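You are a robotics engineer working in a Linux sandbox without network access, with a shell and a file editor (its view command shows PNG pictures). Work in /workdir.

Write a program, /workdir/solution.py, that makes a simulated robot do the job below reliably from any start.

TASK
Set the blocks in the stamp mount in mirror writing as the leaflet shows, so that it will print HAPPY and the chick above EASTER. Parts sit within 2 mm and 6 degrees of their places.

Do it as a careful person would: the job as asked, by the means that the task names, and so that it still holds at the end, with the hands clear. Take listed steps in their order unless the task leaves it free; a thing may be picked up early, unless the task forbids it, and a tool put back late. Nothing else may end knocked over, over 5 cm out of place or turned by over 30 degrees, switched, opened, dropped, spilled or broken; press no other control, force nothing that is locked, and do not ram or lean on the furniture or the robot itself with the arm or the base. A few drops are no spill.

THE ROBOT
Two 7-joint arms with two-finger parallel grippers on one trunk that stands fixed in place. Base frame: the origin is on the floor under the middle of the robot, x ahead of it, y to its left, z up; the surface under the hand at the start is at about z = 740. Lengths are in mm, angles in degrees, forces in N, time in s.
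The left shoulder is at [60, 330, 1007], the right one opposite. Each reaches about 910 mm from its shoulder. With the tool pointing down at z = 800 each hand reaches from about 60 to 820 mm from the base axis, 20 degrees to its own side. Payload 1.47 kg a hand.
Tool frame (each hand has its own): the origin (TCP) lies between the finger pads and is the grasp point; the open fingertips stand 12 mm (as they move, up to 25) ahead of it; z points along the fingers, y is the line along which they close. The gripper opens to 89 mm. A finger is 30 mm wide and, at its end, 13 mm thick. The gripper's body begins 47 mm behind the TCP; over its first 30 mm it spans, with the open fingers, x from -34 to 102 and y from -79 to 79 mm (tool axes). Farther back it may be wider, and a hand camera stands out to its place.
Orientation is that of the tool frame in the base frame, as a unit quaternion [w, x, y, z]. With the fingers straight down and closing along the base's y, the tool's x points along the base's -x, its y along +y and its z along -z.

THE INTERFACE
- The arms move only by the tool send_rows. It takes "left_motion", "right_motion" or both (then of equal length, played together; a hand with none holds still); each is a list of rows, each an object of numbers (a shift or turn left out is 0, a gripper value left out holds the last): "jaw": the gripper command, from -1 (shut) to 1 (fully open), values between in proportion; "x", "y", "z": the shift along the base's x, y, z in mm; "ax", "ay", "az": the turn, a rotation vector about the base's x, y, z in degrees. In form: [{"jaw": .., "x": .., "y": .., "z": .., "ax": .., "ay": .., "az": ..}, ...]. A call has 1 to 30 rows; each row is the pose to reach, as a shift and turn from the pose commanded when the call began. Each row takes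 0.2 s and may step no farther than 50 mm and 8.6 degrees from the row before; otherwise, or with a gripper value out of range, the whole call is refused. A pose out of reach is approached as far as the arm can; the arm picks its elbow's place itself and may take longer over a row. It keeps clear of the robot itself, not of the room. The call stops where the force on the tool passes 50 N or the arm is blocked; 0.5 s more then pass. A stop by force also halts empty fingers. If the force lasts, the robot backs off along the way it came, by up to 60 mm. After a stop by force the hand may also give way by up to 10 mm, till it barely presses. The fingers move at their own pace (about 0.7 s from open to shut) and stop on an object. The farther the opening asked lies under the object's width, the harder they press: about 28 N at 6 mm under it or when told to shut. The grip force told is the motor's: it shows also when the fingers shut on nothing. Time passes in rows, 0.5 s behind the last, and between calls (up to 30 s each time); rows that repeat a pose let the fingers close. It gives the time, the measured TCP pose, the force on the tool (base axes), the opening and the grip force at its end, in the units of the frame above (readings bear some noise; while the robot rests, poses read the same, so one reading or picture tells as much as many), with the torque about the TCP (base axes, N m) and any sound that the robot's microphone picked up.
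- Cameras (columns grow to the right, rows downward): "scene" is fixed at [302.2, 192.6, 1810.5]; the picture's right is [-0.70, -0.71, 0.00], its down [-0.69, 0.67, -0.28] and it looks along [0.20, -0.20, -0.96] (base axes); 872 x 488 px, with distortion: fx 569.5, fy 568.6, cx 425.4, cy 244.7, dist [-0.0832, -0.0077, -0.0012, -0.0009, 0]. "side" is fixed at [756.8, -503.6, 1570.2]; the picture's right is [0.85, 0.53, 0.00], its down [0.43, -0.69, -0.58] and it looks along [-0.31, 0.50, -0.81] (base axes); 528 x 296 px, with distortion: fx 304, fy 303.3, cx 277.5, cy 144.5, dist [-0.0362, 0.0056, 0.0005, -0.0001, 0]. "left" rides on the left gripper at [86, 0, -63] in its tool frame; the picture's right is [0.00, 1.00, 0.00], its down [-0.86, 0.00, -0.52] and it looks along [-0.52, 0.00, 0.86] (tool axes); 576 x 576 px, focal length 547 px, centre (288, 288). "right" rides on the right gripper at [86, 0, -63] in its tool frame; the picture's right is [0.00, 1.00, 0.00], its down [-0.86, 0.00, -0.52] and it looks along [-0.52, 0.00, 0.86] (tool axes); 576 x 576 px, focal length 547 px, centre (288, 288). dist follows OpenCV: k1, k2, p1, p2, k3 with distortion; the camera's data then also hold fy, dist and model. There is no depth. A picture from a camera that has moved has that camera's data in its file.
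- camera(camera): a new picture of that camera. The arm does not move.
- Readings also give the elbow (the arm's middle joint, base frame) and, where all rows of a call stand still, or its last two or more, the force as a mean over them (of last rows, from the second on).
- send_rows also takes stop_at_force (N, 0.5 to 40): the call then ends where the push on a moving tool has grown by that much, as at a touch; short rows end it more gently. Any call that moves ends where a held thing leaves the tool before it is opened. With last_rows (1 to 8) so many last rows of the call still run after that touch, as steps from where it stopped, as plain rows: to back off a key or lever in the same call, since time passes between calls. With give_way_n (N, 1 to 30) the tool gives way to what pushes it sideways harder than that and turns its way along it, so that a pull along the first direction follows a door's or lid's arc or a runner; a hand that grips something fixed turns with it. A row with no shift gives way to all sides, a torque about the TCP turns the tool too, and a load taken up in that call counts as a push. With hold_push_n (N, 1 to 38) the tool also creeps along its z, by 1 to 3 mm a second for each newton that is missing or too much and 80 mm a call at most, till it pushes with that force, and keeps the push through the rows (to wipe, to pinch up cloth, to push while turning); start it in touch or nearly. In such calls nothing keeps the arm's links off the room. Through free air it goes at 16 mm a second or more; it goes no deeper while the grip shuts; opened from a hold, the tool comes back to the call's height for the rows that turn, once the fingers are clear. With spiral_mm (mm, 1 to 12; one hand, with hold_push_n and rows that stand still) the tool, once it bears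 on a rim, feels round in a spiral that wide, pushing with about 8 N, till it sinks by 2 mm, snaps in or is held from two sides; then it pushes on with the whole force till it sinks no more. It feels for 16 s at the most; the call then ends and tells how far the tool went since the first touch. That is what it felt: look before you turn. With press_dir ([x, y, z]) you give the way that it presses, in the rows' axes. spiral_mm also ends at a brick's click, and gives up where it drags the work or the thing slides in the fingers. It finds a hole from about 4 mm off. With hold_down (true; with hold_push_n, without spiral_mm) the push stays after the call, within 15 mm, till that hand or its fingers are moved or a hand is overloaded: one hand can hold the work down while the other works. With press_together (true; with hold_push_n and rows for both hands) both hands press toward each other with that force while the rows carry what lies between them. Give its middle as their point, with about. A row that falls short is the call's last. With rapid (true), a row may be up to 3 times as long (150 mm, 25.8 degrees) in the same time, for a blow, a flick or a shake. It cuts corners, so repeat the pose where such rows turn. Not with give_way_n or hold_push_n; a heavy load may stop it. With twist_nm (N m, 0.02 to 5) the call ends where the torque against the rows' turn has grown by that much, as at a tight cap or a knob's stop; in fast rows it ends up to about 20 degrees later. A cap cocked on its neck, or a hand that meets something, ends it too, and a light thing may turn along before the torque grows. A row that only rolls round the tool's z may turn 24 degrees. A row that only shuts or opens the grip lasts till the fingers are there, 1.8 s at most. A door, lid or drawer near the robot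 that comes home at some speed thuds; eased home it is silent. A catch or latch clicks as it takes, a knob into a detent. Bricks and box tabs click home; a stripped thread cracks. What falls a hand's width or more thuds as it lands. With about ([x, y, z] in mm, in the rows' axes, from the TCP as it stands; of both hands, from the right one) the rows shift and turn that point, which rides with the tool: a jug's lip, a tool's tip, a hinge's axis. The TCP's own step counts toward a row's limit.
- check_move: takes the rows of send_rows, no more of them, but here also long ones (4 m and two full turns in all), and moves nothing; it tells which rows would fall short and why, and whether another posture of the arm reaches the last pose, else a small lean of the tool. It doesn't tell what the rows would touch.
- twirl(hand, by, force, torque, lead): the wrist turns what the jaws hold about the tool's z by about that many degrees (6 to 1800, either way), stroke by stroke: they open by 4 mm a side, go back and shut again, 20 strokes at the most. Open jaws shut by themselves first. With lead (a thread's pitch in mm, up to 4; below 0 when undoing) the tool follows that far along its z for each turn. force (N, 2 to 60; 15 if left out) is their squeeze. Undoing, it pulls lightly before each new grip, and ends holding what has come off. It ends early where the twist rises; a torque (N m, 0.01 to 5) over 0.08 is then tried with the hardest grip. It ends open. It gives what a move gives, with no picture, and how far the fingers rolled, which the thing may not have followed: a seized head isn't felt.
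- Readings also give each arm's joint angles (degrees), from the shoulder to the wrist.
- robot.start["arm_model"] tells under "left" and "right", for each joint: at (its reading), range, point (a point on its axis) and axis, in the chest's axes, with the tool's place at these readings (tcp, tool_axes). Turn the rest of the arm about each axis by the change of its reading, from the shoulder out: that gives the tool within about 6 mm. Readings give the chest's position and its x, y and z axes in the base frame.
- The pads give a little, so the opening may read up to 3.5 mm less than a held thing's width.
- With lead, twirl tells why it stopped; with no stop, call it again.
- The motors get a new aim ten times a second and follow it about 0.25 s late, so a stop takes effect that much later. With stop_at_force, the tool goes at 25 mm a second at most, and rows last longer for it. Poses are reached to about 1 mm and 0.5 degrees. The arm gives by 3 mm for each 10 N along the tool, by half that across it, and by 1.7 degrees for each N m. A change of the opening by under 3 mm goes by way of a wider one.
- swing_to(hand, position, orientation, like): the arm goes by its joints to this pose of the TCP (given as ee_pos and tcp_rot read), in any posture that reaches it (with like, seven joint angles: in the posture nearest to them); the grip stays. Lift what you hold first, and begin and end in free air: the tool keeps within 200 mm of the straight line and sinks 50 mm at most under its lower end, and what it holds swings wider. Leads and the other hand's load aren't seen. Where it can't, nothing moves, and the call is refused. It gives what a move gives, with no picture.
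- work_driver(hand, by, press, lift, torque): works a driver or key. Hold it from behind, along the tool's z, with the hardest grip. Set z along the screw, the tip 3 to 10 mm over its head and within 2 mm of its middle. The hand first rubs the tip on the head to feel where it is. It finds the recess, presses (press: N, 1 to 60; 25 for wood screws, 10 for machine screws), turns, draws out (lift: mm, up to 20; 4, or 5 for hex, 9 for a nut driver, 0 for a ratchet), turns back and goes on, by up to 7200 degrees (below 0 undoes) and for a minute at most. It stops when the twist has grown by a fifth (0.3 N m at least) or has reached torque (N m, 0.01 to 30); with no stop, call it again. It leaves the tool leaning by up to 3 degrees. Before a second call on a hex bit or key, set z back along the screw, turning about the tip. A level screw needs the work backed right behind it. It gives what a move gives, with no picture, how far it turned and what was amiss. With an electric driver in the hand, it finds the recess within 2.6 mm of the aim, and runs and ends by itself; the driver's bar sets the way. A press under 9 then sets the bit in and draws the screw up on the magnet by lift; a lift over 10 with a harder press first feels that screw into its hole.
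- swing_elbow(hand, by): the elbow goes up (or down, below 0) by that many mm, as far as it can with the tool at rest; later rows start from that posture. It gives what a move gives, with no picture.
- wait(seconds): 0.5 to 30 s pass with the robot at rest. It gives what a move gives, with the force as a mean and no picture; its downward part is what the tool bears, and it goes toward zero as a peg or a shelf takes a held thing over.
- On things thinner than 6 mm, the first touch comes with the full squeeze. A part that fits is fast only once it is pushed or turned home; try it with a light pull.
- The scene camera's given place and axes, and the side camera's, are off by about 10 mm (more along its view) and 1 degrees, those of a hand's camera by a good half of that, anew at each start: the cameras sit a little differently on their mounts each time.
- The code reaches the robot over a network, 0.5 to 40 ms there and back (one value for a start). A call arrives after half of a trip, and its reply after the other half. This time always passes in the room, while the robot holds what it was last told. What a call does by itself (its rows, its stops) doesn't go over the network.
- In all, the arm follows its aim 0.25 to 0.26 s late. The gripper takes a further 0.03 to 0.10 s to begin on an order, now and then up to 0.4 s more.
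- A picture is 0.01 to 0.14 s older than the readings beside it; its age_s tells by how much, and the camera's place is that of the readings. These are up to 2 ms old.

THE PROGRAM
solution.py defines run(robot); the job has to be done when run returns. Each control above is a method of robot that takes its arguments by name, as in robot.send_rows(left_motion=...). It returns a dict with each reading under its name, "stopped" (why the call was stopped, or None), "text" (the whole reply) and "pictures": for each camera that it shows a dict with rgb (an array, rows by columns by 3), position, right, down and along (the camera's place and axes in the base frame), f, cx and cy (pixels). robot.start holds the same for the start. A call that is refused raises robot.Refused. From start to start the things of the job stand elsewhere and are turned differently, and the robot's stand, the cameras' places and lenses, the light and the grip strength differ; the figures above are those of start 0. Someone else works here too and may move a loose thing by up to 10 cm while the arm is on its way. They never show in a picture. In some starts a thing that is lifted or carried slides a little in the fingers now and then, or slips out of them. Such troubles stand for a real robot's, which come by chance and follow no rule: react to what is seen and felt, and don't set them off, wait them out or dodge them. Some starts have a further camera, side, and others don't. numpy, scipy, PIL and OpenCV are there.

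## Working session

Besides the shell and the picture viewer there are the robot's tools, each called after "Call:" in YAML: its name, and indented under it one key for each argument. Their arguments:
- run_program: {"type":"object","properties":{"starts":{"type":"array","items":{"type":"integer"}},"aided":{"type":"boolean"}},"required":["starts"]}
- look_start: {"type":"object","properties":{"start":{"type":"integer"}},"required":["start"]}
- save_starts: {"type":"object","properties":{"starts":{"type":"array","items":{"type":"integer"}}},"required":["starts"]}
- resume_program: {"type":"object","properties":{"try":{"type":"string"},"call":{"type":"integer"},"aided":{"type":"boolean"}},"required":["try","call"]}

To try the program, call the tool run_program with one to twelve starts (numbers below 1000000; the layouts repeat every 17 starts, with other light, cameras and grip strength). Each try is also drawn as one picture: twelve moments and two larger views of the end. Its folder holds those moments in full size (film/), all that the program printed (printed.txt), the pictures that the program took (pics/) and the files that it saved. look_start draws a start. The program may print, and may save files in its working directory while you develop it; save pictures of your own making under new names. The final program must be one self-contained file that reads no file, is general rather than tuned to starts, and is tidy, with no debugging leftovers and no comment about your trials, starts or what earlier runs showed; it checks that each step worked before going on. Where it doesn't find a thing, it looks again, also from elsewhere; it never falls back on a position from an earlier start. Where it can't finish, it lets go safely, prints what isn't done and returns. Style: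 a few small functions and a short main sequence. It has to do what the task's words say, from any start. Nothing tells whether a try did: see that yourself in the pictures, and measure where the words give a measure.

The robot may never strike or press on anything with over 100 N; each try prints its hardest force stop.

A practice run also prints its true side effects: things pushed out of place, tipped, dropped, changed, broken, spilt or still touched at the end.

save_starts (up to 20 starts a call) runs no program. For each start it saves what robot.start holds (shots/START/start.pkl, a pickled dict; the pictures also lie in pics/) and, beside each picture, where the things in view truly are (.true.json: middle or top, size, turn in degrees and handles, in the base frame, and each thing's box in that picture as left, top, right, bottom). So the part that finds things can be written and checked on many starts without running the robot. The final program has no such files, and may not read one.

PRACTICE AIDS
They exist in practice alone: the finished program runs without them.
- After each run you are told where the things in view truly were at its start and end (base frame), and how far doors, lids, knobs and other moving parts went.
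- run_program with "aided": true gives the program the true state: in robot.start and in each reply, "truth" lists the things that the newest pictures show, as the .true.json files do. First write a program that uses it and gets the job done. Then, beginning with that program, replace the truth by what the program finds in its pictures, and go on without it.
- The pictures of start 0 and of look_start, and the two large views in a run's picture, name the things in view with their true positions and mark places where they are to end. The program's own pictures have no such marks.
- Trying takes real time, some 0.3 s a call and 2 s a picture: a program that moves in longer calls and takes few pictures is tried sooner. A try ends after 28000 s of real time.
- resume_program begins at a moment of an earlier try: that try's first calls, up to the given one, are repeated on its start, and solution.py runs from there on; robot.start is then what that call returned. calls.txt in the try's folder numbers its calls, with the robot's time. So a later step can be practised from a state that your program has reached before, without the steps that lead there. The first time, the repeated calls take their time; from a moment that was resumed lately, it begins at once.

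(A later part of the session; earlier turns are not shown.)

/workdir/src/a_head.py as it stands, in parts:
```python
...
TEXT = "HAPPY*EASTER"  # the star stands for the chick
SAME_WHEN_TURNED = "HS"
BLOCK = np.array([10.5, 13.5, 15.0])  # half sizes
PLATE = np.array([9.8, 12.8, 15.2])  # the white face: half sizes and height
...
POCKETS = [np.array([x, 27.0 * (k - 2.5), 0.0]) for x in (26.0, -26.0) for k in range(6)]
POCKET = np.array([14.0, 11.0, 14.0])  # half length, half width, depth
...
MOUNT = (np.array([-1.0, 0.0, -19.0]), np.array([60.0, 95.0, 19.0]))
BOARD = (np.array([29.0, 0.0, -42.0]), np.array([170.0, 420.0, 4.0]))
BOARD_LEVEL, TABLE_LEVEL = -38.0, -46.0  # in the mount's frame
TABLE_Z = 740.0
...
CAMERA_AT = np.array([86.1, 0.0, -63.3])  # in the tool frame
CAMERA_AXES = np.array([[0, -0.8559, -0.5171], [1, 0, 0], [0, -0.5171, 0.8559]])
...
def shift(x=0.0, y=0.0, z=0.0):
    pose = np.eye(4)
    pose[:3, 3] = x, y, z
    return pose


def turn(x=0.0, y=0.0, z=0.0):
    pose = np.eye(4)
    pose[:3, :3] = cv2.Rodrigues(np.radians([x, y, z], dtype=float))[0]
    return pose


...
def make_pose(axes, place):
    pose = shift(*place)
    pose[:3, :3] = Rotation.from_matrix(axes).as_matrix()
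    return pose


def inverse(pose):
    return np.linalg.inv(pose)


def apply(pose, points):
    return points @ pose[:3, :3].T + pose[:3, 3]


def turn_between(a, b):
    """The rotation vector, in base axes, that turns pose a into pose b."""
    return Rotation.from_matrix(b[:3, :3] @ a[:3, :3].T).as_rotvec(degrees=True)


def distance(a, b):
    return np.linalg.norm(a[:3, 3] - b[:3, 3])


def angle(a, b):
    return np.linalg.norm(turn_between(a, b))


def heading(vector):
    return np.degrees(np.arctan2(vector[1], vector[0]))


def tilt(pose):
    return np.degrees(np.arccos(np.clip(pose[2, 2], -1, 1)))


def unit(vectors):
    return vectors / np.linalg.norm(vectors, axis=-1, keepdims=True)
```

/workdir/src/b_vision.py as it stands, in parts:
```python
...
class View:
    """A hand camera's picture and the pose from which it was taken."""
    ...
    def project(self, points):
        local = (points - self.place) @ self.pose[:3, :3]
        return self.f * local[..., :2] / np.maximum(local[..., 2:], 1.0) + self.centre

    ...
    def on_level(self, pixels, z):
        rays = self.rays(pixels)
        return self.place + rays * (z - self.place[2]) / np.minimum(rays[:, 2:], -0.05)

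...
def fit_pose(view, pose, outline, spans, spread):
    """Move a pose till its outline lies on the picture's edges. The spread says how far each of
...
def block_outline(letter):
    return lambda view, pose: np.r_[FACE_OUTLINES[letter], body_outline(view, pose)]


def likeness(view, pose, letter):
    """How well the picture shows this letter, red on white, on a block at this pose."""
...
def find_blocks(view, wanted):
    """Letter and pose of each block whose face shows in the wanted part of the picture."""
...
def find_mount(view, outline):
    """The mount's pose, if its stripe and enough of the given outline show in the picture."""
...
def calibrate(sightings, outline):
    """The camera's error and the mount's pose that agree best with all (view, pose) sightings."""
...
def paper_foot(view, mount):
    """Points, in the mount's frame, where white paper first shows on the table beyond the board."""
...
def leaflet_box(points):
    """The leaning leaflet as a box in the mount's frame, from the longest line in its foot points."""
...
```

```bash
cd /workdir; sed -i 's|    return vectors / np.linalg.norm(vectors, axis=-1, keepdims=True)|    return vectors / (np.linalg.norm(vectors, axis=-1, keepdims=True) + 1e-9)|' src/a_head.py
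cat > src/c_arm.py <<'E'

# ---------------------------------------------------------------- the arms

class Trouble(Exception):
    """A step did not work as planned; the scene has to be looked at again."""


def tool_down(yaw, lean=0.0):
    """Fingers down; at yaw 0 the camera is on the robot's side and looks away from it."""
    return turn(z=yaw) @ turn(y=180 + lean)


def tool_yaw(pose):
    return heading(pose[:3, 1]) - 90


def finger_length(gap):
    """How far the fingertips stand ahead of the TCP."""
    return np.interp(gap, [0, 18, 27, 36, 44, 67, 89], [24.3, 25.3, 25.1, 24.7, 23.8, 19.4, 12])


class Arm:
    def __init__(self, robot, side):
        self.robot, self.side = robot, side
        self.sign = 1 if side == "left" else -1
        self.shoulder = np.array(robot.start["chest position"]) + [60, 330 * self.sign, 0]
        self.camera_error = np.r_[np.zeros(6), 0.3]
        self.read(robot.start)

    def read(self, reply):
        w, x, y, z = reply[f"{self.side}_tcp_rot"]
        self.pose = make_pose(Rotation.from_quat([x, y, z, w]).as_matrix(), reply[f"{self.side}_ee_pos"])
        self.gap = reply[f"{self.side}_finger_gap"]
        self.force = np.array(reply[f"{self.side}_ft_force"])
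        self.joints = np.array(reply[f"{self.side}_joint angles"])
        self.elbow = np.array(reply[f"{self.side}_elbow"])
        self.reply = reply
        return reply["stopped"]

    def look(self):
        picture = self.robot.camera(camera=self.side)["pictures"][self.side]
        return View(picture, self.pose[:3, 3], self.camera_error)

    def bearing(self, place):
        return heading(place - self.shoulder)

    def winding(self, pose):
        """The wrist's turn, 0 to 360; at either end the camera points at the shoulder."""
        return (tool_yaw(pose) - self.bearing(pose[:3, 3])) % 360

    def spare_reach(self, pose):
        along = pose[:3, 2]
        way = pose[:3, 3] - 247 * along - self.shoulder
        return 649 - np.linalg.norm(way - 76 * unit(way - along * (way @ along)))

    def can_reach(self, pose):
        return self.spare_reach(pose) > 8 and 12 < self.winding(pose) < 348

    def within_reach(self, pose):
        """The pose, drawn towards the shoulder as far as is needed."""
        way = unit((self.shoulder - pose[:3, 3]) * [1, 1, 0])
        for _ in range(100):
            if self.spare_reach(pose) < 12:
                pose = shift(*3 * way) @ pose
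        return pose

    def send(self, steps, gap=None, **options):
        """Play rows of (x, y, z, ax, ay, az); gives the reason if the call was stopped."""
        rows = [dict(zip(("x", "y", "z", "ax", "ay", "az"), map(float, step))) for step in steps]
        if gap is not None:
            rows[0]["jaw"] = float(np.clip(gap / 44.5 - 1, -1, 1))
        return self.read(self.robot.send_rows(**{f"{self.side}_motion": rows}, **options))

    def open_to(self, gap):
        return self.send(np.zeros((3, 6)), gap)

    def slide(self, way, pace=25.0, **options):
        count = int(np.ceil(np.linalg.norm(way) / pace + 1e-6))
        return self.send([np.r_[np.asarray(way) * k / count, 0, 0, 0] for k in range(1, count + 1)],
                         **options)

    def path_to(self, target):
        """Poses along the straight line to a target, turning the way that the wrist allows."""
        start = self.pose
        wound = self.winding(start)
        wound += 360 * np.round((180 + self.sign * self.joints[6] - wound) / 360)
        yaw = self.winding(target) - wound + self.bearing(target[:3, 3]) - self.bearing(start[:3, 3])
        rest = turn_between(turn(z=yaw) @ start, target)
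        way = target[:3, 3] - start[:3, 3]
        count = int(max(np.linalg.norm(way) / 35, (abs(yaw) + np.linalg.norm(rest)) / 7.5)) + 1
        return [make_pose((turn(*rest * t) @ turn(z=yaw * t) @ start)[:3, :3], start[:3, 3] + way * t)
                for t in np.arange(1, count + 1) / count]

    def move(self, target, gap=None):
        """Go to a pose through free air."""
        path, start = self.path_to(target), self.pose
        for first in range(0, len(path), 22):
            part = path[first:first + 22]
            stopped = self.send([np.r_[p[:3, 3] - start[:3, 3], turn_between(start, p)] for p in part], gap)
            if stopped or distance(self.pose, part[-1]) > 8 or angle(self.pose, part[-1]) > 3:
                raise Trouble(f"the {self.side} hand did not get to its goal: {stopped or 'fell short'}")
            start = part[-1]

    def settle(self, target, tolerance, tries):
        """Correct the small error that a move leaves, chiefly that across the vertical."""
        for _ in range(tries):
            way, rest = target[:3, 3] - self.pose[:3, 3], turn_between(self.pose, target)
            if max(abs(way * [1, 1, 0.3])) < tolerance and np.linalg.norm(rest) < 0.6:
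                return
            self.send([np.r_[way, rest]])

    def rise(self, z, gap=None):
        if self.pose[2, 3] < z - 4:
            lifted = self.within_reach(shift(z=z - self.pose[2, 3]) @ self.pose)
            self.slide(lifted[:3, 3] - self.pose[:3, 3], gap=gap)

    def travel(self, target, z, gap=None):
        """Go to a pose without coming lower than z on the way there."""
        self.rise(z)
        above = self.within_reach(shift(z=max(z - target[2, 3], 0)) @ target)
        self.move(above, gap)
        if distance(above, target) > 3:
            self.move(target)

    def park(self):
        """Go up and aside, and take the plain posture with the elbow up."""
        home = shift(310, 450 * self.sign, TABLE_Z + 240) @ tool_down(100 * self.sign)
        if distance(self.pose, home) > 10:
            self.rise(TABLE_Z + 160)
            wound = np.clip(180 + self.sign * self.joints[6], 30, 330)
            self.move(shift(*home[:3, 3]) @ tool_down(wound + self.bearing(home[:3, 3])))
            x, y, z, w = Rotation.from_matrix(home[:3, :3]).as_quat()
            like = [-self.sign * self.bearing(home[:3, 3]), -45, 0, 150, 0, 75,
                    self.sign * (self.winding(home) - 180)]
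            self.read(self.robot.swing_to(hand=self.side, position=home[:3, 3].tolist(),
                                          orientation=[w, x, y, z], like=list(map(float, like))))

E
cat > src/d_plan.py <<'E'

# ---------------------------------------------------------------- room for the hand

def hand_boxes(gap):
    """The fingers, their links, the gripper's body and the camera: (middle, half sizes)."""
    tip = finger_length(gap)
    boxes = [([0, 0, -70], [34, 79, 28]), ([-10, 0, -175], [52, 55, 105]), ([86, 0, -66], [17, 15, 19])]
    for side in (-1, 1):
        boxes.append(([0, side * (gap / 2 + 6.5), tip - 19], [15, 6.5, 19]))
        boxes.append(([0, side * (gap / 2 + 17), tip - 54], [15, 17, 16]))
    return [(shift(*middle), np.array(half, float)) for middle, half in boxes]


def clearance(pose, boxes, obstacles):
    """The least gap between boxes that ride on a pose and the obstacles; below 0 they overlap."""
    a, a_half = (np.array(part) for part in zip(*boxes))
    b, b_half = (np.array(part) for part in zip(*obstacles))
    seen = np.linalg.inv(pose @ a)[:, None] @ b
    axes, place = seen[..., :3, :3], seen[..., :3, 3]
    along_a = abs(place) - a_half[:, None] - np.einsum("abij,bj->abi", abs(axes), b_half)
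    along_b = (abs(np.einsum("abi,abij->abj", place, axes)) - b_half
               - np.einsum("abij,ai->abj", abs(axes), a_half))
    return np.maximum(along_a.max(axis=2), along_b.max(axis=2)).min()


class Grasp:
    """A way to hold a block: where the tool is in the block's frame, and the fingers' opening."""

    def __init__(self, quarter, offset, play, depth, lean):
        self.width = 2 * BLOCK[1 - quarter % 2]
        self.opening = self.width + 2 * play
        self.tool = (turn(z=90 * quarter) @ shift(offset, 0, BLOCK[2] - depth) @ tool_down(0, lean)
                     @ shift(z=-finger_length(self.width)))
        self.boxes = hand_boxes(self.opening)
        self.fits_mount = quarter % 2 == 0 and lean == 0
        self.cost = 0.15 * abs(offset) + 0.8 * (5 - play) + 0.5 * (12 - depth) + 0.1 * abs(lean)


GRASPS = sorted((Grasp(*choice) for choice in itertools.product(
    range(4), (0, -4, 4, -8, 8), (5, 3.5, 2.5), (12, 9), (0, -15, 15))), key=lambda g: g.cost)


def strain(arm, pose):
    """A cost that grows near the ends of the arm's reach and of the wrist's turn."""
    if not arm.can_reach(pose):
        return np.inf
    return (0.1 * max(abs(arm.winding(pose) - 180) - 135, 0)
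            + 0.1 * max(30 - arm.spare_reach(pose), 0))


def tightness(pose, boxes, obstacles):
    """A cost that grows as the room round the hand gets scarce."""
    room = clearance(pose, boxes, obstacles)
    return np.inf if room < 0.8 else 1.2 * max(4.5 - room, 0) ** 2

E
cat > src/e_job.py <<'E'

# ---------------------------------------------------------------- what is known of the scene

class Block:
    def __init__(self, letter, pose, reach):
        self.letter, self.pose, self.reach = letter, pose, reach  # reach: from how far it was seen


class Scene:
    def __init__(self):
        self.mount = None
        self.leaflet = None
        self.blocks = []

    def level(self, height):
        """The base z of a height in the mount's frame."""
        return self.mount[2, 3] + height

    def seat(self, k):
        """The pose of a block that sits rightly in pocket k."""
        return self.mount @ shift(*POCKETS[k]) @ turn(z=-90) @ shift(z=BLOCK[2] - POCKET[2])

    def seats(self, k):
        turns = (0, 180) if TEXT[k] in SAME_WHEN_TURNED else (0,)
        return [self.seat(k) @ turn(z=t) for t in turns]

    def sits_in(self, block, k):
        return block.letter == TEXT[k] and any(
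            distance(block.pose, seat) < 3.5 and angle(block.pose, seat) < 6 for seat in self.seats(k))

    def is_filled(self, k):
        return any(self.sits_in(block, k) for block in self.blocks)

    def loose(self):
        return [b for b in self.blocks if not any(self.sits_in(b, k) for k in range(len(TEXT)))]

    def obstacles(self, but=None):
        table = (self.mount @ shift(z=TABLE_LEVEL - 50), np.array([2000, 2000, 50]))
        boxes = [table] + [(self.mount @ shift(*middle), half) for middle, half in (MOUNT, BOARD)]
        boxes += [(b.pose @ shift(z=0.8), BLOCK + [0, 0, 0.8]) for b in self.blocks if b is not but]
        return boxes + ([self.leaflet] if self.leaflet else [])

    def on_leaflet(self, view, pixels):
        """Whether a pixel shows the leaflet, clear of any block that stands before it."""
        if self.leaflet is None:
            return False
        pose, half = self.leaflet
        local = apply(inverse(pose), view.on_level(pixels, self.level(TABLE_LEVEL + 38)))[0]
        return local[0] > -half[0] and abs(local[1]) < 1.6 * half[1]

    def rest_on_ground(self, view, pose):
        """Slide a block along the line of sight onto the level on which it must be standing."""
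        reach = np.linalg.norm(pose[:3, 3] - view.place)
        x, y, z = apply(inverse(self.mount), pose[:3, 3])
        levels = [BOARD_LEVEL] if np.all(abs([x, y] - BOARD[0][:2]) < BOARD[1][:2] - 12) else [BOARD_LEVEL, TABLE_LEVEL]
        if np.all(abs([x, y] - MOUNT[0][:2]) < MOUNT[1][:2]):
            levels = [0.0, -POCKET[2]]
        z = min((self.level(h) + BLOCK[2] for h in levels), key=lambda h: abs(h - pose[2, 3]))
        if tilt(pose) > 2 or abs(z - pose[2, 3]) > 1.2e-4 * reach ** 2:
            return pose
        face = view.project(apply(pose, PLATE[None] * [0, 0, 1]))
        return make_pose(pose[:3, :3], view.on_level(face, z + PLATE[2])[0] - [0, 0, PLATE[2]])

    def observe(self, view):
        """Note the blocks in a picture, and give them back."""
        seen = []
        for letter, pose in find_blocks(view, lambda pixels: not self.on_leaflet(view, pixels)):
            pose = self.rest_on_ground(view, pose)
            seen.append(self.note(Block(letter, pose, np.linalg.norm(pose[:3, 3] - view.place))))
        return seen

    def note(self, block):
        """Put a sighting in the place of older ones, unless a much closer one agrees with it."""
        for old in [b for b in self.blocks if distance(b.pose, block.pose) < 19]:
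            self.blocks.remove(old)
            if (old.letter == block.letter and old.reach < 0.8 * block.reach
                    and distance(old.pose, block.pose) < 0.025 * block.reach):
                block = old
        self.blocks.append(block)
        if sum(b.letter == block.letter for b in self.blocks) > TEXT.count(block.letter):
            stale = [b for b in self.loose() + self.blocks if b.letter == block.letter and b is not block]
            self.blocks.remove(stale[0])
        return block

    def forget(self, block):
        self.blocks = [b for b in self.blocks if b is not block]


# ---------------------------------------------------------------- looking

def view_pose(arm, point, yaw, reach, lean=0.0):
    """The tool's pose from which its camera has a point in the middle of the picture."""
    axes = tool_down(yaw, lean)
    camera = axes @ make_pose(CAMERA_AXES, CAMERA_AT)
    return arm.within_reach(shift(*point - camera[:3, 3] - reach * camera[:3, 2]) @ axes)


def look_at(arm, point, winding, reach, lean=0.0):
    pose = view_pose(arm, point, arm.bearing(point) + winding, reach, lean)
    for _ in range(3):
        pose = view_pose(arm, point, arm.bearing(pose[:3, 3]) + winding, reach, lean)
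    arm.travel(pose, TABLE_Z + 130, gap=89)
    return arm.look()


def side_winding(arm, amount):
    """A turn of the wrist that swings the camera towards the other arm by this much."""
    return amount if arm.sign > 0 else 360 - amount


def search_mount(arm):
    for y, x in itertools.product((0, 150, -130, 320), (480, 340, 600)):
        view = look_at(arm, np.array([x, y * arm.sign, TABLE_Z]), side_winding(arm, 35), 480)
        mount = find_mount(view, MOUNT_OUTLINE)
        if mount is not None:
            return mount
    return None


def calibrate_camera(arm, scene):
    """Look at the mount from all round; this gives the camera's true place and the mount's."""
    sightings = []
    for winding, lean, aside in ((40, 0, 0), (90, 22, 35), (90, -15, -35), (150, 0, 0), (215, 0, 0)):
        point = apply(scene.mount, np.array([aside, 0.0, 0.0]))
        view = look_at(arm, point, side_winding(arm, winding), 240, lean)
        pose = find_mount(view, MOUNT_OUTLINE)
        if pose is not None:
            sightings.append((view, pose))
    if len(sightings) < 4:
        raise Trouble("the mount is not seen well enough")
    error, mount, misfit = calibrate(sightings, MOUNT_OUTLINE)
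    print("calibrated", arm.side, error.round(2), mount[:3, 3].round(2), turn_between(np.eye(4), mount).round(2), misfit, len(sightings))
    if misfit > 1.0:
        raise Trouble("the views of the mount disagree")
    arm.camera_error, scene.mount = error, mount


def survey(arm, scene):
    """Pictures of this arm's half of the board."""
    return [look_at(arm, apply(scene.mount, np.array([0.0, y * arm.sign, BOARD_LEVEL])), side_winding(arm, 30), 440)
            for y in (100, 320)]


# ---------------------------------------------------------------- handling a block

def use(arm, arms):
    for other in arms:
        if other is not arm:
            other.park()
    return arm


def choose_grasp(arms, scene, block, k):
    """The cheapest (cost, arm, grasp, seat) for a block; no seat where it has to be set down first."""
    best, obstacles = (np.inf, None, None, None), scene.obstacles(but=block)
    for grasp, arm in itertools.product(GRASPS, arms):
        pose = block.pose @ grasp.tool
        cost = grasp.cost + strain(arm, pose) - 0.002 * arm.sign * pose[1, 3]
        if cost >= best[0]:
            continue
        options = [(12.0, None)]
        if grasp.fits_mount and k is not None:
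            options += [(strain(arm, seat @ grasp.tool), seat) for seat in scene.seats(k)]
        extra, seat = min(options, key=lambda option: option[0])
        if cost + extra < best[0]:
            cost += extra + tightness(pose, grasp.boxes, obstacles)
            if cost < best[0]:
                best = (cost, arm, grasp, seat)
    return best


def carry_height(scene):
    """The TCP's height at which a held block passes over everything on the board."""
    return scene.level(72)


def approach(arms, scene, block, k):
    """Hover over a block till a close look confirms the plan for it."""
    hover = None
    for _ in range(5):
        cost, arm, grasp, seat = choose_grasp(arms, scene, block, k)
        if arm is None:
            raise Trouble(f"no room to take hold of {block.letter}")
        wanted = arm.within_reach(block.pose @ grasp.tool @ shift(z=-66))
        if hover is not None and distance(arm.pose, wanted) < 15 and angle(arm.pose, wanted) < 12:
            return block, arm, grasp, seat
        hover = wanted
        use(arm, arms).travel(hover, carry_height(scene), gap=70)
        same = [b for b in scene.observe(arm.look()) if b.letter == block.letter and b in scene.loose()]
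        if not same:
            scene.forget(block)
            raise Trouble(f"{block.letter} is not where it was")
        block = min(same, key=lambda b: distance(b.pose, block.pose))
    raise Trouble(f"no steady view of {block.letter}")


def pick(arm, scene, block, grasp):
    """Take hold of a block and lift it; gives its pose in the tool's frame."""
    pose = block.pose @ grasp.tool
    above = pose @ shift(z=-22)
    arm.move(above, gap=grasp.opening)
    arm.settle(above, 0.8, 3)
    stopped = arm.slide(pose[:3, 3] - arm.pose[:3, 3], pace=5, stop_at_force=4)
    if stopped and distance(arm.pose, pose) > 3:
        raise Trouble(f"the fingers met something on the way to {block.letter}")
    arm.open_to(grasp.width - 8)
    print("  grip", arm.gap, (arm.pose[:3, 3] - pose[:3, 3]).round(1), arm.force)
    if not -4 < arm.gap - grasp.width < 2:
        raise Trouble(f"{block.letter} is not between the fingers")
    hold = inverse(arm.pose) @ block.pose
    hold[1, 3] = 0
    scene.forget(block)
    arm.rise(carry_height(scene))
    return hold


def measure_hold(arm, view, letter, hold):
    """The held block's pose in the tool's frame, as the picture shows it."""
    pose, support = fit_pose(view, view.tool @ hold, block_outline(letter), (6, 3, 2, 1.5), [3, 3, 3, 2, 2, 2])
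    like = likeness(view, pose, letter)
    new = inverse(view.tool) @ pose
    print("  hold", new[:3, 3].round(2), "moved", (new[:3, 3] - hold[:3, 3]).round(2), turn_between(hold, new).round(2), round(support, 2), round(like, 2), arm.gap)
    if support < 0.6 or like < 0.75:
        raise Trouble(f"{letter} is not in the hand")
    return new


def insert(arm, scene, letter, hold, k, seat):
    place = inverse(scene.mount) @ seat
    target = scene.mount @ shift(z=POCKET[2] + 24) @ place @ inverse(hold)
    arm.travel(target, carry_height(scene))
    view = arm.look()
    hold = measure_hold(arm, view, letter, hold)
    outline = np.concatenate([STRIPE_OUTLINE] + [o for i, o in enumerate(POCKET_OUTLINES) if not scene.is_filled(i)])
    mount, support = fit_pose(view, scene.mount, lambda *_: outline, (4, 2, 1.5), [1, 1, 0.3, 0.05, 0.05, 0.3])
    print("  mount", (mount @ place)[:3, 3] - (scene.mount @ place)[:3, 3], turn_between(scene.mount, mount), support)
    for attempt in range(4):
        over = mount @ shift(z=POCKET[2] + 2.5) @ place @ inverse(hold)
        arm.move(over)
        if attempt == 0:
            view = arm.look()
            hold = measure_hold(arm, view, letter, hold)
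            over = mount @ shift(z=POCKET[2] + 2.5) @ place @ inverse(hold)
        arm.settle(over, 0.35, 5)
        before = (arm.pose[:3, 3] - over[:3, 3]).round(2)
        stopped = arm.slide([0, 0, -20], pace=4, stop_at_force=4)
        after = (arm.pose[:3, 3] - over[:3, 3]).round(2)
        print("  insert", attempt, before, after, bool(stopped), arm.force)
        if after[2] < -10:
            break
    else:
        arm.send(np.zeros((4, 6)), hold_push_n=6, spiral_mm=3)
        print("  spiral", (arm.pose[:3, 3] - over[:3, 3]).round(2), arm.reply["text"].split("\n")[-1])
    arm.open_to(34)
    arm.rise(carry_height(scene))
    for b in scene.observe(arm.look()):
        if b.letter == letter:
            print("  seen", (inverse(seat) @ b.pose)[:3, 3].round(2), turn_between(seat, b.pose).round(1))


def free_spot(arms, arm, scene, grasp, k):
    """A pose on the board where this hand can set its block down, to be taken straight to pocket k."""
    best, obstacles = (np.inf, None), scene.obstacles()
    plain = [g for g in GRASPS if g.cost == 0 and g.fits_mount]
    for x, y in itertools.product(range(-110, 161, 30), range(-360, 361, 30)):
        spot = scene.mount @ shift(x, y, BOARD_LEVEL + BLOCK[2])
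        room = clearance(spot @ shift(z=60), [(np.eye(4), np.array([1, 1, 60]))], obstacles[1:2] + obstacles[3:])
        way = 0.005 * distance(spot, arm.pose) + 0.1 * max(70 - room, 0)
        if room < 42 or way > best[0]:
            continue
        for yaw in range(0, 360, 30):
            pose = spot @ turn(z=yaw)
            onward = 0 if k is None else min(strain(a, pose @ g.tool) + strain(a, seat @ g.tool)
                                             for a in arms for g in plain for seat in scene.seats(k))
            cost = way + onward + strain(arm, pose @ grasp.tool) + 0.003 * angle(arm.pose, pose @ grasp.tool)
            if cost < best[0]:
                cost += tightness(pose @ grasp.tool, grasp.boxes, obstacles)
                if cost < best[0]:
                    best = (cost, pose)
    return best[1]


def set_down(arm, scene, letter, hold, spot, grasp):
    arm.travel(shift(z=45) @ spot @ inverse(hold), carry_height(scene))
    hold = measure_hold(arm, arm.look(), letter, hold)
    arm.move(shift(z=5) @ spot @ inverse(hold))
    arm.slide([0, 0, -14], pace=4, stop_at_force=3)
    scene.note(Block(letter, arm.pose @ hold, 300))
    arm.open_to(grasp.width + 10)
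    arm.rise(carry_height(scene))


def fill(arms, scene, k):
    letter = TEXT[k]
    candidates = [b for b in scene.loose() if b.letter == letter]
    if not candidates:
        raise Trouble(f"no {letter} is known")
    block = min(candidates, key=lambda b: choose_grasp(arms, scene, b, k)[0])
    block, arm, grasp, seat = approach(arms, scene, block, k)
    print(letter, arm.side, block.pose[:3, 3].round(1), round(heading(block.pose[:3, 0])), round(tilt(block.pose)), "cost", grasp.cost, "direct", seat is not None,
          "room", clearance(block.pose @ grasp.tool, grasp.boxes, scene.obstacles(block)).round(1), arm.joints)
    hold = pick(arm, scene, block, grasp)
    if seat is None:
        set_down(arm, scene, letter, hold, free_spot(arms, arm, scene, grasp, k), grasp)
    else:
        insert(arm, scene, letter, hold, k, seat)


def run(robot):
    arms, scene = [Arm(robot, "right"), Arm(robot, "left")], Scene()
    views = []
    for arm in arms:
        arm.park()
    for arm in arms:
        use(arm, arms)
        if scene.mount is None:
            scene.mount = search_mount(arm)
        calibrate_camera(arm, scene)
        views += survey(arm, scene)
    box = leaflet_box(np.concatenate([paper_foot(view, scene.mount) for view in views]))
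    scene.leaflet = box and (scene.mount @ box[0], box[1])
    print("leaflet", scene.leaflet[0][:3, 3], scene.leaflet[1])
    for view in views:
        scene.observe(view)
    for b in scene.blocks:
        print(b.letter, b.pose[:3, 3].round(1), round(heading(b.pose[:3, 0])), round(tilt(b.pose)))
    for k in range(len(TEXT)):
        for _ in range(3):
            if not scene.is_filled(k):
                try:
                    fill(arms, scene, k)
                except Trouble as trouble:
                    print("TROUBLE", trouble, [a.reply["text"].split("\n")[-1] for a in arms])
                    for arm in arms:
                        if arm.pose[2, 3] < carry_height(scene) - 10:
                            arm.open_to(36)
                            arm.rise(carry_height(scene))
    for arm in arms:
        arm.park()
E
cat > dev/hooks.py <<'E'


# ---- development hooks
import pickle as _pickle, time as _time
np.set_printoptions(precision=2, suppress=True, linewidth=200)
_run = run
class _Spy:
    def __init__(s, robot):
        s._r, s.log, s.n = robot, [], 0
        s.start, s.Refused = robot.start, robot.Refused
    def __getattr__(s, name):
        def call(**kw):
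            rep = getattr(s._r, name)(**kw)
            s.n += 1
            keep = dict(rep)
            if 'pictures' in keep:
                keep['pictures'] = {c: {a: b for a, b in p.items() if a != 'rgb'} for c, p in rep['pictures'].items()}
            s.log.append((s.n, name, kw, keep))
            return rep
        return call
def run(robot):
    global print
    spy = _Spy(robot); _p = print
    def print(*a, **k): _p(f'[{spy.n}]', *a, **k)
    t0 = _time.process_time()
    try:
        _run(spy)
    finally:
        _p('cpu', _time.process_time() - t0)
        _pickle.dump(spy.log, open('log.pkl', 'wb'))
E
sed -i 's/spy = _Spy(robot); _p = print/import builtins; spy = _Spy(robot); _p = builtins.print/' dev/hooks.py
cat > mk.sh <<'E'
cat src/[a-z]_*.py > dev/sol.py; if [ "$1" = final ]; then cp dev/sol.py solution.py; else cat dev/sol.py dev/hooks.py > solution.py; fi; python3 -m py_compile solution.py
E
sh mk.sh
```

```text
(no output)
```

Call:
run_program:
  starts: [0]

```text
start 0: the program ran to its end; ended at 384 s after 251 calls; force stops 0; side effects: stamp block10 is still touched; picture: runs/005_start0/film.png
truly, at the start (base frame, mm): letter block middle [649.0, 40.0, 764.0], turned 15.0 degrees; letter block middle [651.0, 197.0, 764.0], turned -146.0 degrees; letter block middle [382.0, 21.0, 764.0], turned 82.0 degrees; letter block middle [603.0, 363.0, 764.0], turned -49.0 degrees; letter block middle [601.0, 39.0, 764.0], turned -28.0 degrees; chick picture block middle [540.0, -102.0, 764.0], turned -92.0 degrees; letter block middle [346.0, -100.0, 756.0], turned 169.0 degrees; letter block middle [501.0, 224.0, 764.0], turned -60.0 degrees; letter block middle [618.0, -172.0, 764.0], turned 17.0 degrees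; letter block middle [394.0, 68.0, 764.0], turned 51.0 degrees; letter block middle [665.0, -297.0, 764.0], turned 117.0 degrees; letter block middle [692.0, 216.0, 764.0], turned -4.0 degrees; stamp mount middle [500.0, 25.0, 767.0], turned -90.0 degrees; stamp parts board middle [530.0, 25.0, 748.0], turned -90.0 degrees
truly, at the end (base frame, mm): letter block middle [482.0, 17.0, 796.0], turned 53.0 degrees; letter block middle [649.0, 197.0, 764.0], turned -146.0 degrees; letter block middle [520.0, 50.0, 796.0], turned -36.0 degrees; letter block middle [524.0, 12.0, 789.0], turned -90.0 degrees; letter block middle [639.0, 57.0, 758.0], turned -8.0 degrees; chick picture block middle [500.0, 131.0, 764.0], turned 90.0 degrees; letter block middle [472.0, -42.0, 789.0], turned -90.0 degrees; letter block middle [524.0, -19.0, 793.0], turned -90.0 degrees; letter block middle [471.0, 99.0, 798.0], turned 81.0 degrees; letter block middle [447.0, 58.0, 802.0], turned -90.0 degrees; letter block middle [310.0, -449.0, 951.0], turned -100.0 degrees; letter block middle [690.0, 217.0, 764.0], turned -3.0 degrees; blue t-shirt middle [461.0, -688.0, 763.0]
4]   grip 27.1 [0.5 0.3 0.7] [ 0.1 -0.3  0.3]
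[219]   hold [ 0.33 -0.52 29.47] moved [-0.35 -0.52  0.67] [ 0.52 -0.18 -0.4 ] 0.63 0.87 27.1
[219]   mount [-0.69  0.45  0.05] [-0.   -0.    0.03] 0.1935483870967742
[221]   hold [ 1.33 -0.37 28.85] moved [ 1.01  0.14 -0.61] [-0.43  1.41  0.2 ] 0.6 0.87 27.1
[221] TROUBLE T is not in the hand ['chest axes: [[1.0, 0.0, 0.0], [0.0, 1.0, 0.0], [0.0, 0.0, 1.0]]', 'chest axes: [[1.0, 0.0, 0.0], [0.0, 1.0, 0.0], [0.0, 0.0, 1.0]]']
[223] TROUBLE no T is known ['chest axes: [[1.0, 0.0, 0.0], [0.0, 1.0, 0.0], [0.0, 0.0, 1.0]]', 'chest axes: [[1.0, 0.0, 0.0], [0.0, 1.0, 0.0], [0.0, 0.0, 1.0]]']
[223] TROUBLE no T is known ['chest axes: [[1.0, 0.0, 0.0], [0.0, 1.0, 0.0], [0.0, 0.0, 1.0]]', 'chest axes: [[1.0, 0.0, 0.0], [0.0, 1.0, 0.0], [0.0, 0.0, 1.0]]']
[228] E right [ 628.1 -250.   762.8] 145 0 cost 0.0 direct True room 19.4 [ -8.6  28.4  19.3  99.  -11.1  54.7  49.7]
[233]   grip 26.6 [-1.5  0.2  0.5] [-0.1 -0.4 -0.5]
[237]   hold [ 1.3  -0.22 29.42] moved [-0.06 -0.22  0.81] [0.33 4.03 0.05] 0.5 0.58 26.6
[237] TROUBLE E is not in the hand ['chest axes: [[1.0, 0.0, 0.0], [0.0, 1.0, 0.0], [0.0, 0.0, 1.0]]', 'chest axes: [[1.0, 0.0, 0.0], [0.0, 1.0, 0.0], [0.0, 0.0, 1.0]]']
[237] TROUBLE no E is known ['chest axes: [[1.0, 0.0, 0.0], [0.0, 1.0, 0.0], [0.0, 0.0, 1.0]]', 'chest axes: [[1.0, 0.0, 0.0], [0.0, 1.0, 0.0], [0.0, 0.0, 1.0]]']
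[237] TROUBLE no E is known ['chest axes: [[1.0, 0.0, 0.0], [0.0, 1.0, 0.0], [0.0, 0.0, 1.0]]', 'chest axes: [[1.0, 0.0, 0.0], [0.0, 1.0, 0.0], [0.0, 0.0, 1.0]]']
[242] R left [690.6 217.1 762.8] -3 0 cost 0.0 direct True room 8.1 [  0.   39.6  14.2  80.1 -10.5  61.3  12.3]
[246]   grip 27.1 [ 0.1  1.  -0.7] [ 0.1 -0.5  0.3]
[248] TROUBLE the left hand did not get to its goal: stopped in row 2 (left hand): the held thing left the tool; the commanded pose is now the measured one ['chest axes: [[1.0, 0.0, 0.0], [0.0, 1.0, -0.0001], [0.0, 0.0001, 1.0]]', 'stopped in row 2 (left hand): the held thing left the tool; the commanded pose is now the measured one']
[248] TROUBLE no R is known ['chest axes: [[1.0, 0.0, 0.0], [0.0, 1.0, -0.0001], [0.0, 0.0001, 1.0]]', 'stopped in row 2 (left hand): the held thing left the tool; the commanded pose is now the measured one']
[248] TROUBLE no R is known ['chest axes: [[1.0, 0.0, 0.0], [0.0, 1.0, -0.0001], [0.0, 0.0001, 1.0]]', 'stopped in row 2 (left hand): the held thing left the tool; the commanded pose is now the measured one']
cpu 31.489895421000003
```

```bash
cd /workdir; ls; wc -l src/*.py; cat mk.sh; cat dev/hooks.py; cat src/a_head.py
```

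```text
__pycache__
dev
mk.sh
pics
runs
shots
solution.py
src
start0
v
  105 src/a_head.py
  349 src/b_vision.py
  137 src/c_arm.py
   55 src/d_plan.py
  339 src/e_job.py
  985 total
cat src/[a-z]_*.py > dev/sol.py; if [ "$1" = final ]; then cp dev/sol.py solution.py; else cat dev/sol.py dev/hooks.py > solution.py; fi; python3 -m py_compile solution.py


# ---- development hooks
import pickle as _pickle, time as _time
np.set_printoptions(precision=2, suppress=True, linewidth=200)
_run = run
class _Spy:
    def __init__(s, robot):
        s._r, s.log, s.n = robot, [], 0
        s.start, s.Refused = robot.start, robot.Refused
    def __getattr__(s, name):
        def call(**kw):
            rep = getattr(s._r, name)(**kw)
            s.n += 1
            keep = dict(rep)
            if 'pictures' in keep:
                keep['pictures'] = {c: {a: b for a, b in p.items() if a != 'rgb'} for c, p in rep['pictures'].items()}
            s.log.append((s.n, name, kw, keep))
            return rep
        return call
def run(robot):
    global print
    import builtins; spy = _Spy(robot); _p = builtins.print
    def print(*a, **k): _p(f'[{spy.n}]', *a, **k)
    t0 = _time.process_time()
    try:
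        _run(spy)
    finally:
        _p('cpu', _time.process_time() - t0)
        _pickle.dump(spy.log, open('log.pkl', 'wb'))
"""Set the letter blocks in the stamp mount, in mirror writing and in the leaflet's order.

Lengths are in mm and angles in degrees. A pose is a 4x4 matrix. A block's frame lies in its
middle, with z out of its face and y towards the head of its letter. The mount's frame lies on its
top, amid the pockets, with x away from the red stripe.
"""
import itertools

import cv2
import numpy as np
from scipy.optimize import least_squares
from scipy.spatial.transform import Rotation

TEXT = "HAPPY*EASTER"  # the star stands for the chick
SAME_WHEN_TURNED = "HS"

BLOCK = np.array([10.5, 13.5, 15.0])  # half sizes
PLATE = np.array([9.8, 12.8, 15.2])  # the white face: half sizes and height
W, H = 6.13, 9.13  # half sizes of a letter's centre lines
BOWL = [(W, -H), (W, H), (-2.4, H), (-5.5, 7.25), (-W, 4.25), (-5.5, 0.92), (-2.4, -0.95), (W, -0.95)]
HOOK = [(-5.83, 6.45), (-3.08, H), (3.08, H), (5.85, 6.4), (5.85, 3.25), (3.17, 0.96), (0, 0)]
STROKES = {
    "H": [[(-W, -H), (-W, H)], [(W, -H), (W, H)], [(-W, 0), (W, 0)]],
    "A": [[(-W, -H), (0, H), (W, -H)], [(-4, -3.3), (4, -3.3)]],
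    "P": [BOWL],
    "Y": [[(-W, H), (0, -0.35), (W, H)], [(0, -0.35), (0, -H)]],
    "E": [[(-W, H), (W, H), (W, -H), (-W, -H)], [(W, 0), (-3.66, 0)]],
    "S": [HOOK, [(-x, -y) for x, y in HOOK]],
    "T": [[(-5.86, H), (5.86, H)], [(0, H), (0, -H)]],
    "R": [BOWL, [(-0.6, -0.95), (-W, -H)]],
    "*": [[(-1.33, -7), (-1.33, -9.36)], [(2.93, -7), (2.93, -9.36)]],
}
STROKE_WIDTH = 2.65
CHICK_OVALS = [((-2.45, 6.3), (3.9, 3.9)), ((0.7, -1.9), (6.7, 5.2))]
CHICK_TIPS = [[(-9.2, 6.5), (-5.8, 7.7), (-5.8, 5.2)], [(8.9, 2.9), (5, 1.7), (6.3, -0.3)]]

POCKETS = [np.array([x, 27.0 * (k - 2.5), 0.0]) for x in (26.0, -26.0) for k in range(6)]
POCKET = np.array([14.0, 11.0, 14.0])  # half length, half width, depth
STRIPE = (np.array([-53.45, 0.0, 0.0]), np.array([4.0, 85.0]))  # middle, half sizes
MOUNT = (np.array([-1.0, 0.0, -19.0]), np.array([60.0, 95.0, 19.0]))
BOARD = (np.array([29.0, 0.0, -42.0]), np.array([170.0, 420.0, 4.0]))
BOARD_LEVEL, TABLE_LEVEL = -38.0, -46.0  # in the mount's frame
TABLE_Z = 740.0
LEAFLET_LEAN = 25.0

CAMERA_AT = np.array([86.1, 0.0, -63.3])  # in the tool frame
CAMERA_AXES = np.array([[0, -0.8559, -0.5171], [1, 0, 0], [0, -0.5171, 0.8559]])


# ---------------------------------------------------------------- geometry

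def shift(x=0.0, y=0.0, z=0.0):
    pose = np.eye(4)
    pose[:3, 3] = x, y, z
    return pose


def turn(x=0.0, y=0.0, z=0.0):
    pose = np.eye(4)
    pose[:3, :3] = cv2.Rodrigues(np.radians([x, y, z], dtype=float))[0]
    return pose


def nudge(six):
    return shift(*six[:3]) @ turn(*six[3:6])


def make_pose(axes, place):
    pose = shift(*place)
    pose[:3, :3] = Rotation.from_matrix(axes).as_matrix()
    return pose


def inverse(pose):
    return np.linalg.inv(pose)


def apply(pose, points):
    return points @ pose[:3, :3].T + pose[:3, 3]


def turn_between(a, b):
    """The rotation vector, in base axes, that turns pose a into pose b."""
    return Rotation.from_matrix(b[:3, :3] @ a[:3, :3].T).as_rotvec(degrees=True)


def distance(a, b):
    return np.linalg.norm(a[:3, 3] - b[:3, 3])


def angle(a, b):
    return np.linalg.norm(turn_between(a, b))


def heading(vector):
    return np.degrees(np.arctan2(vector[1], vector[0]))


def tilt(pose):
    return np.degrees(np.arccos(np.clip(pose[2, 2], -1, 1)))


def unit(vectors):
    return vectors / (np.linalg.norm(vectors, axis=-1, keepdims=True) + 1e-9)
```

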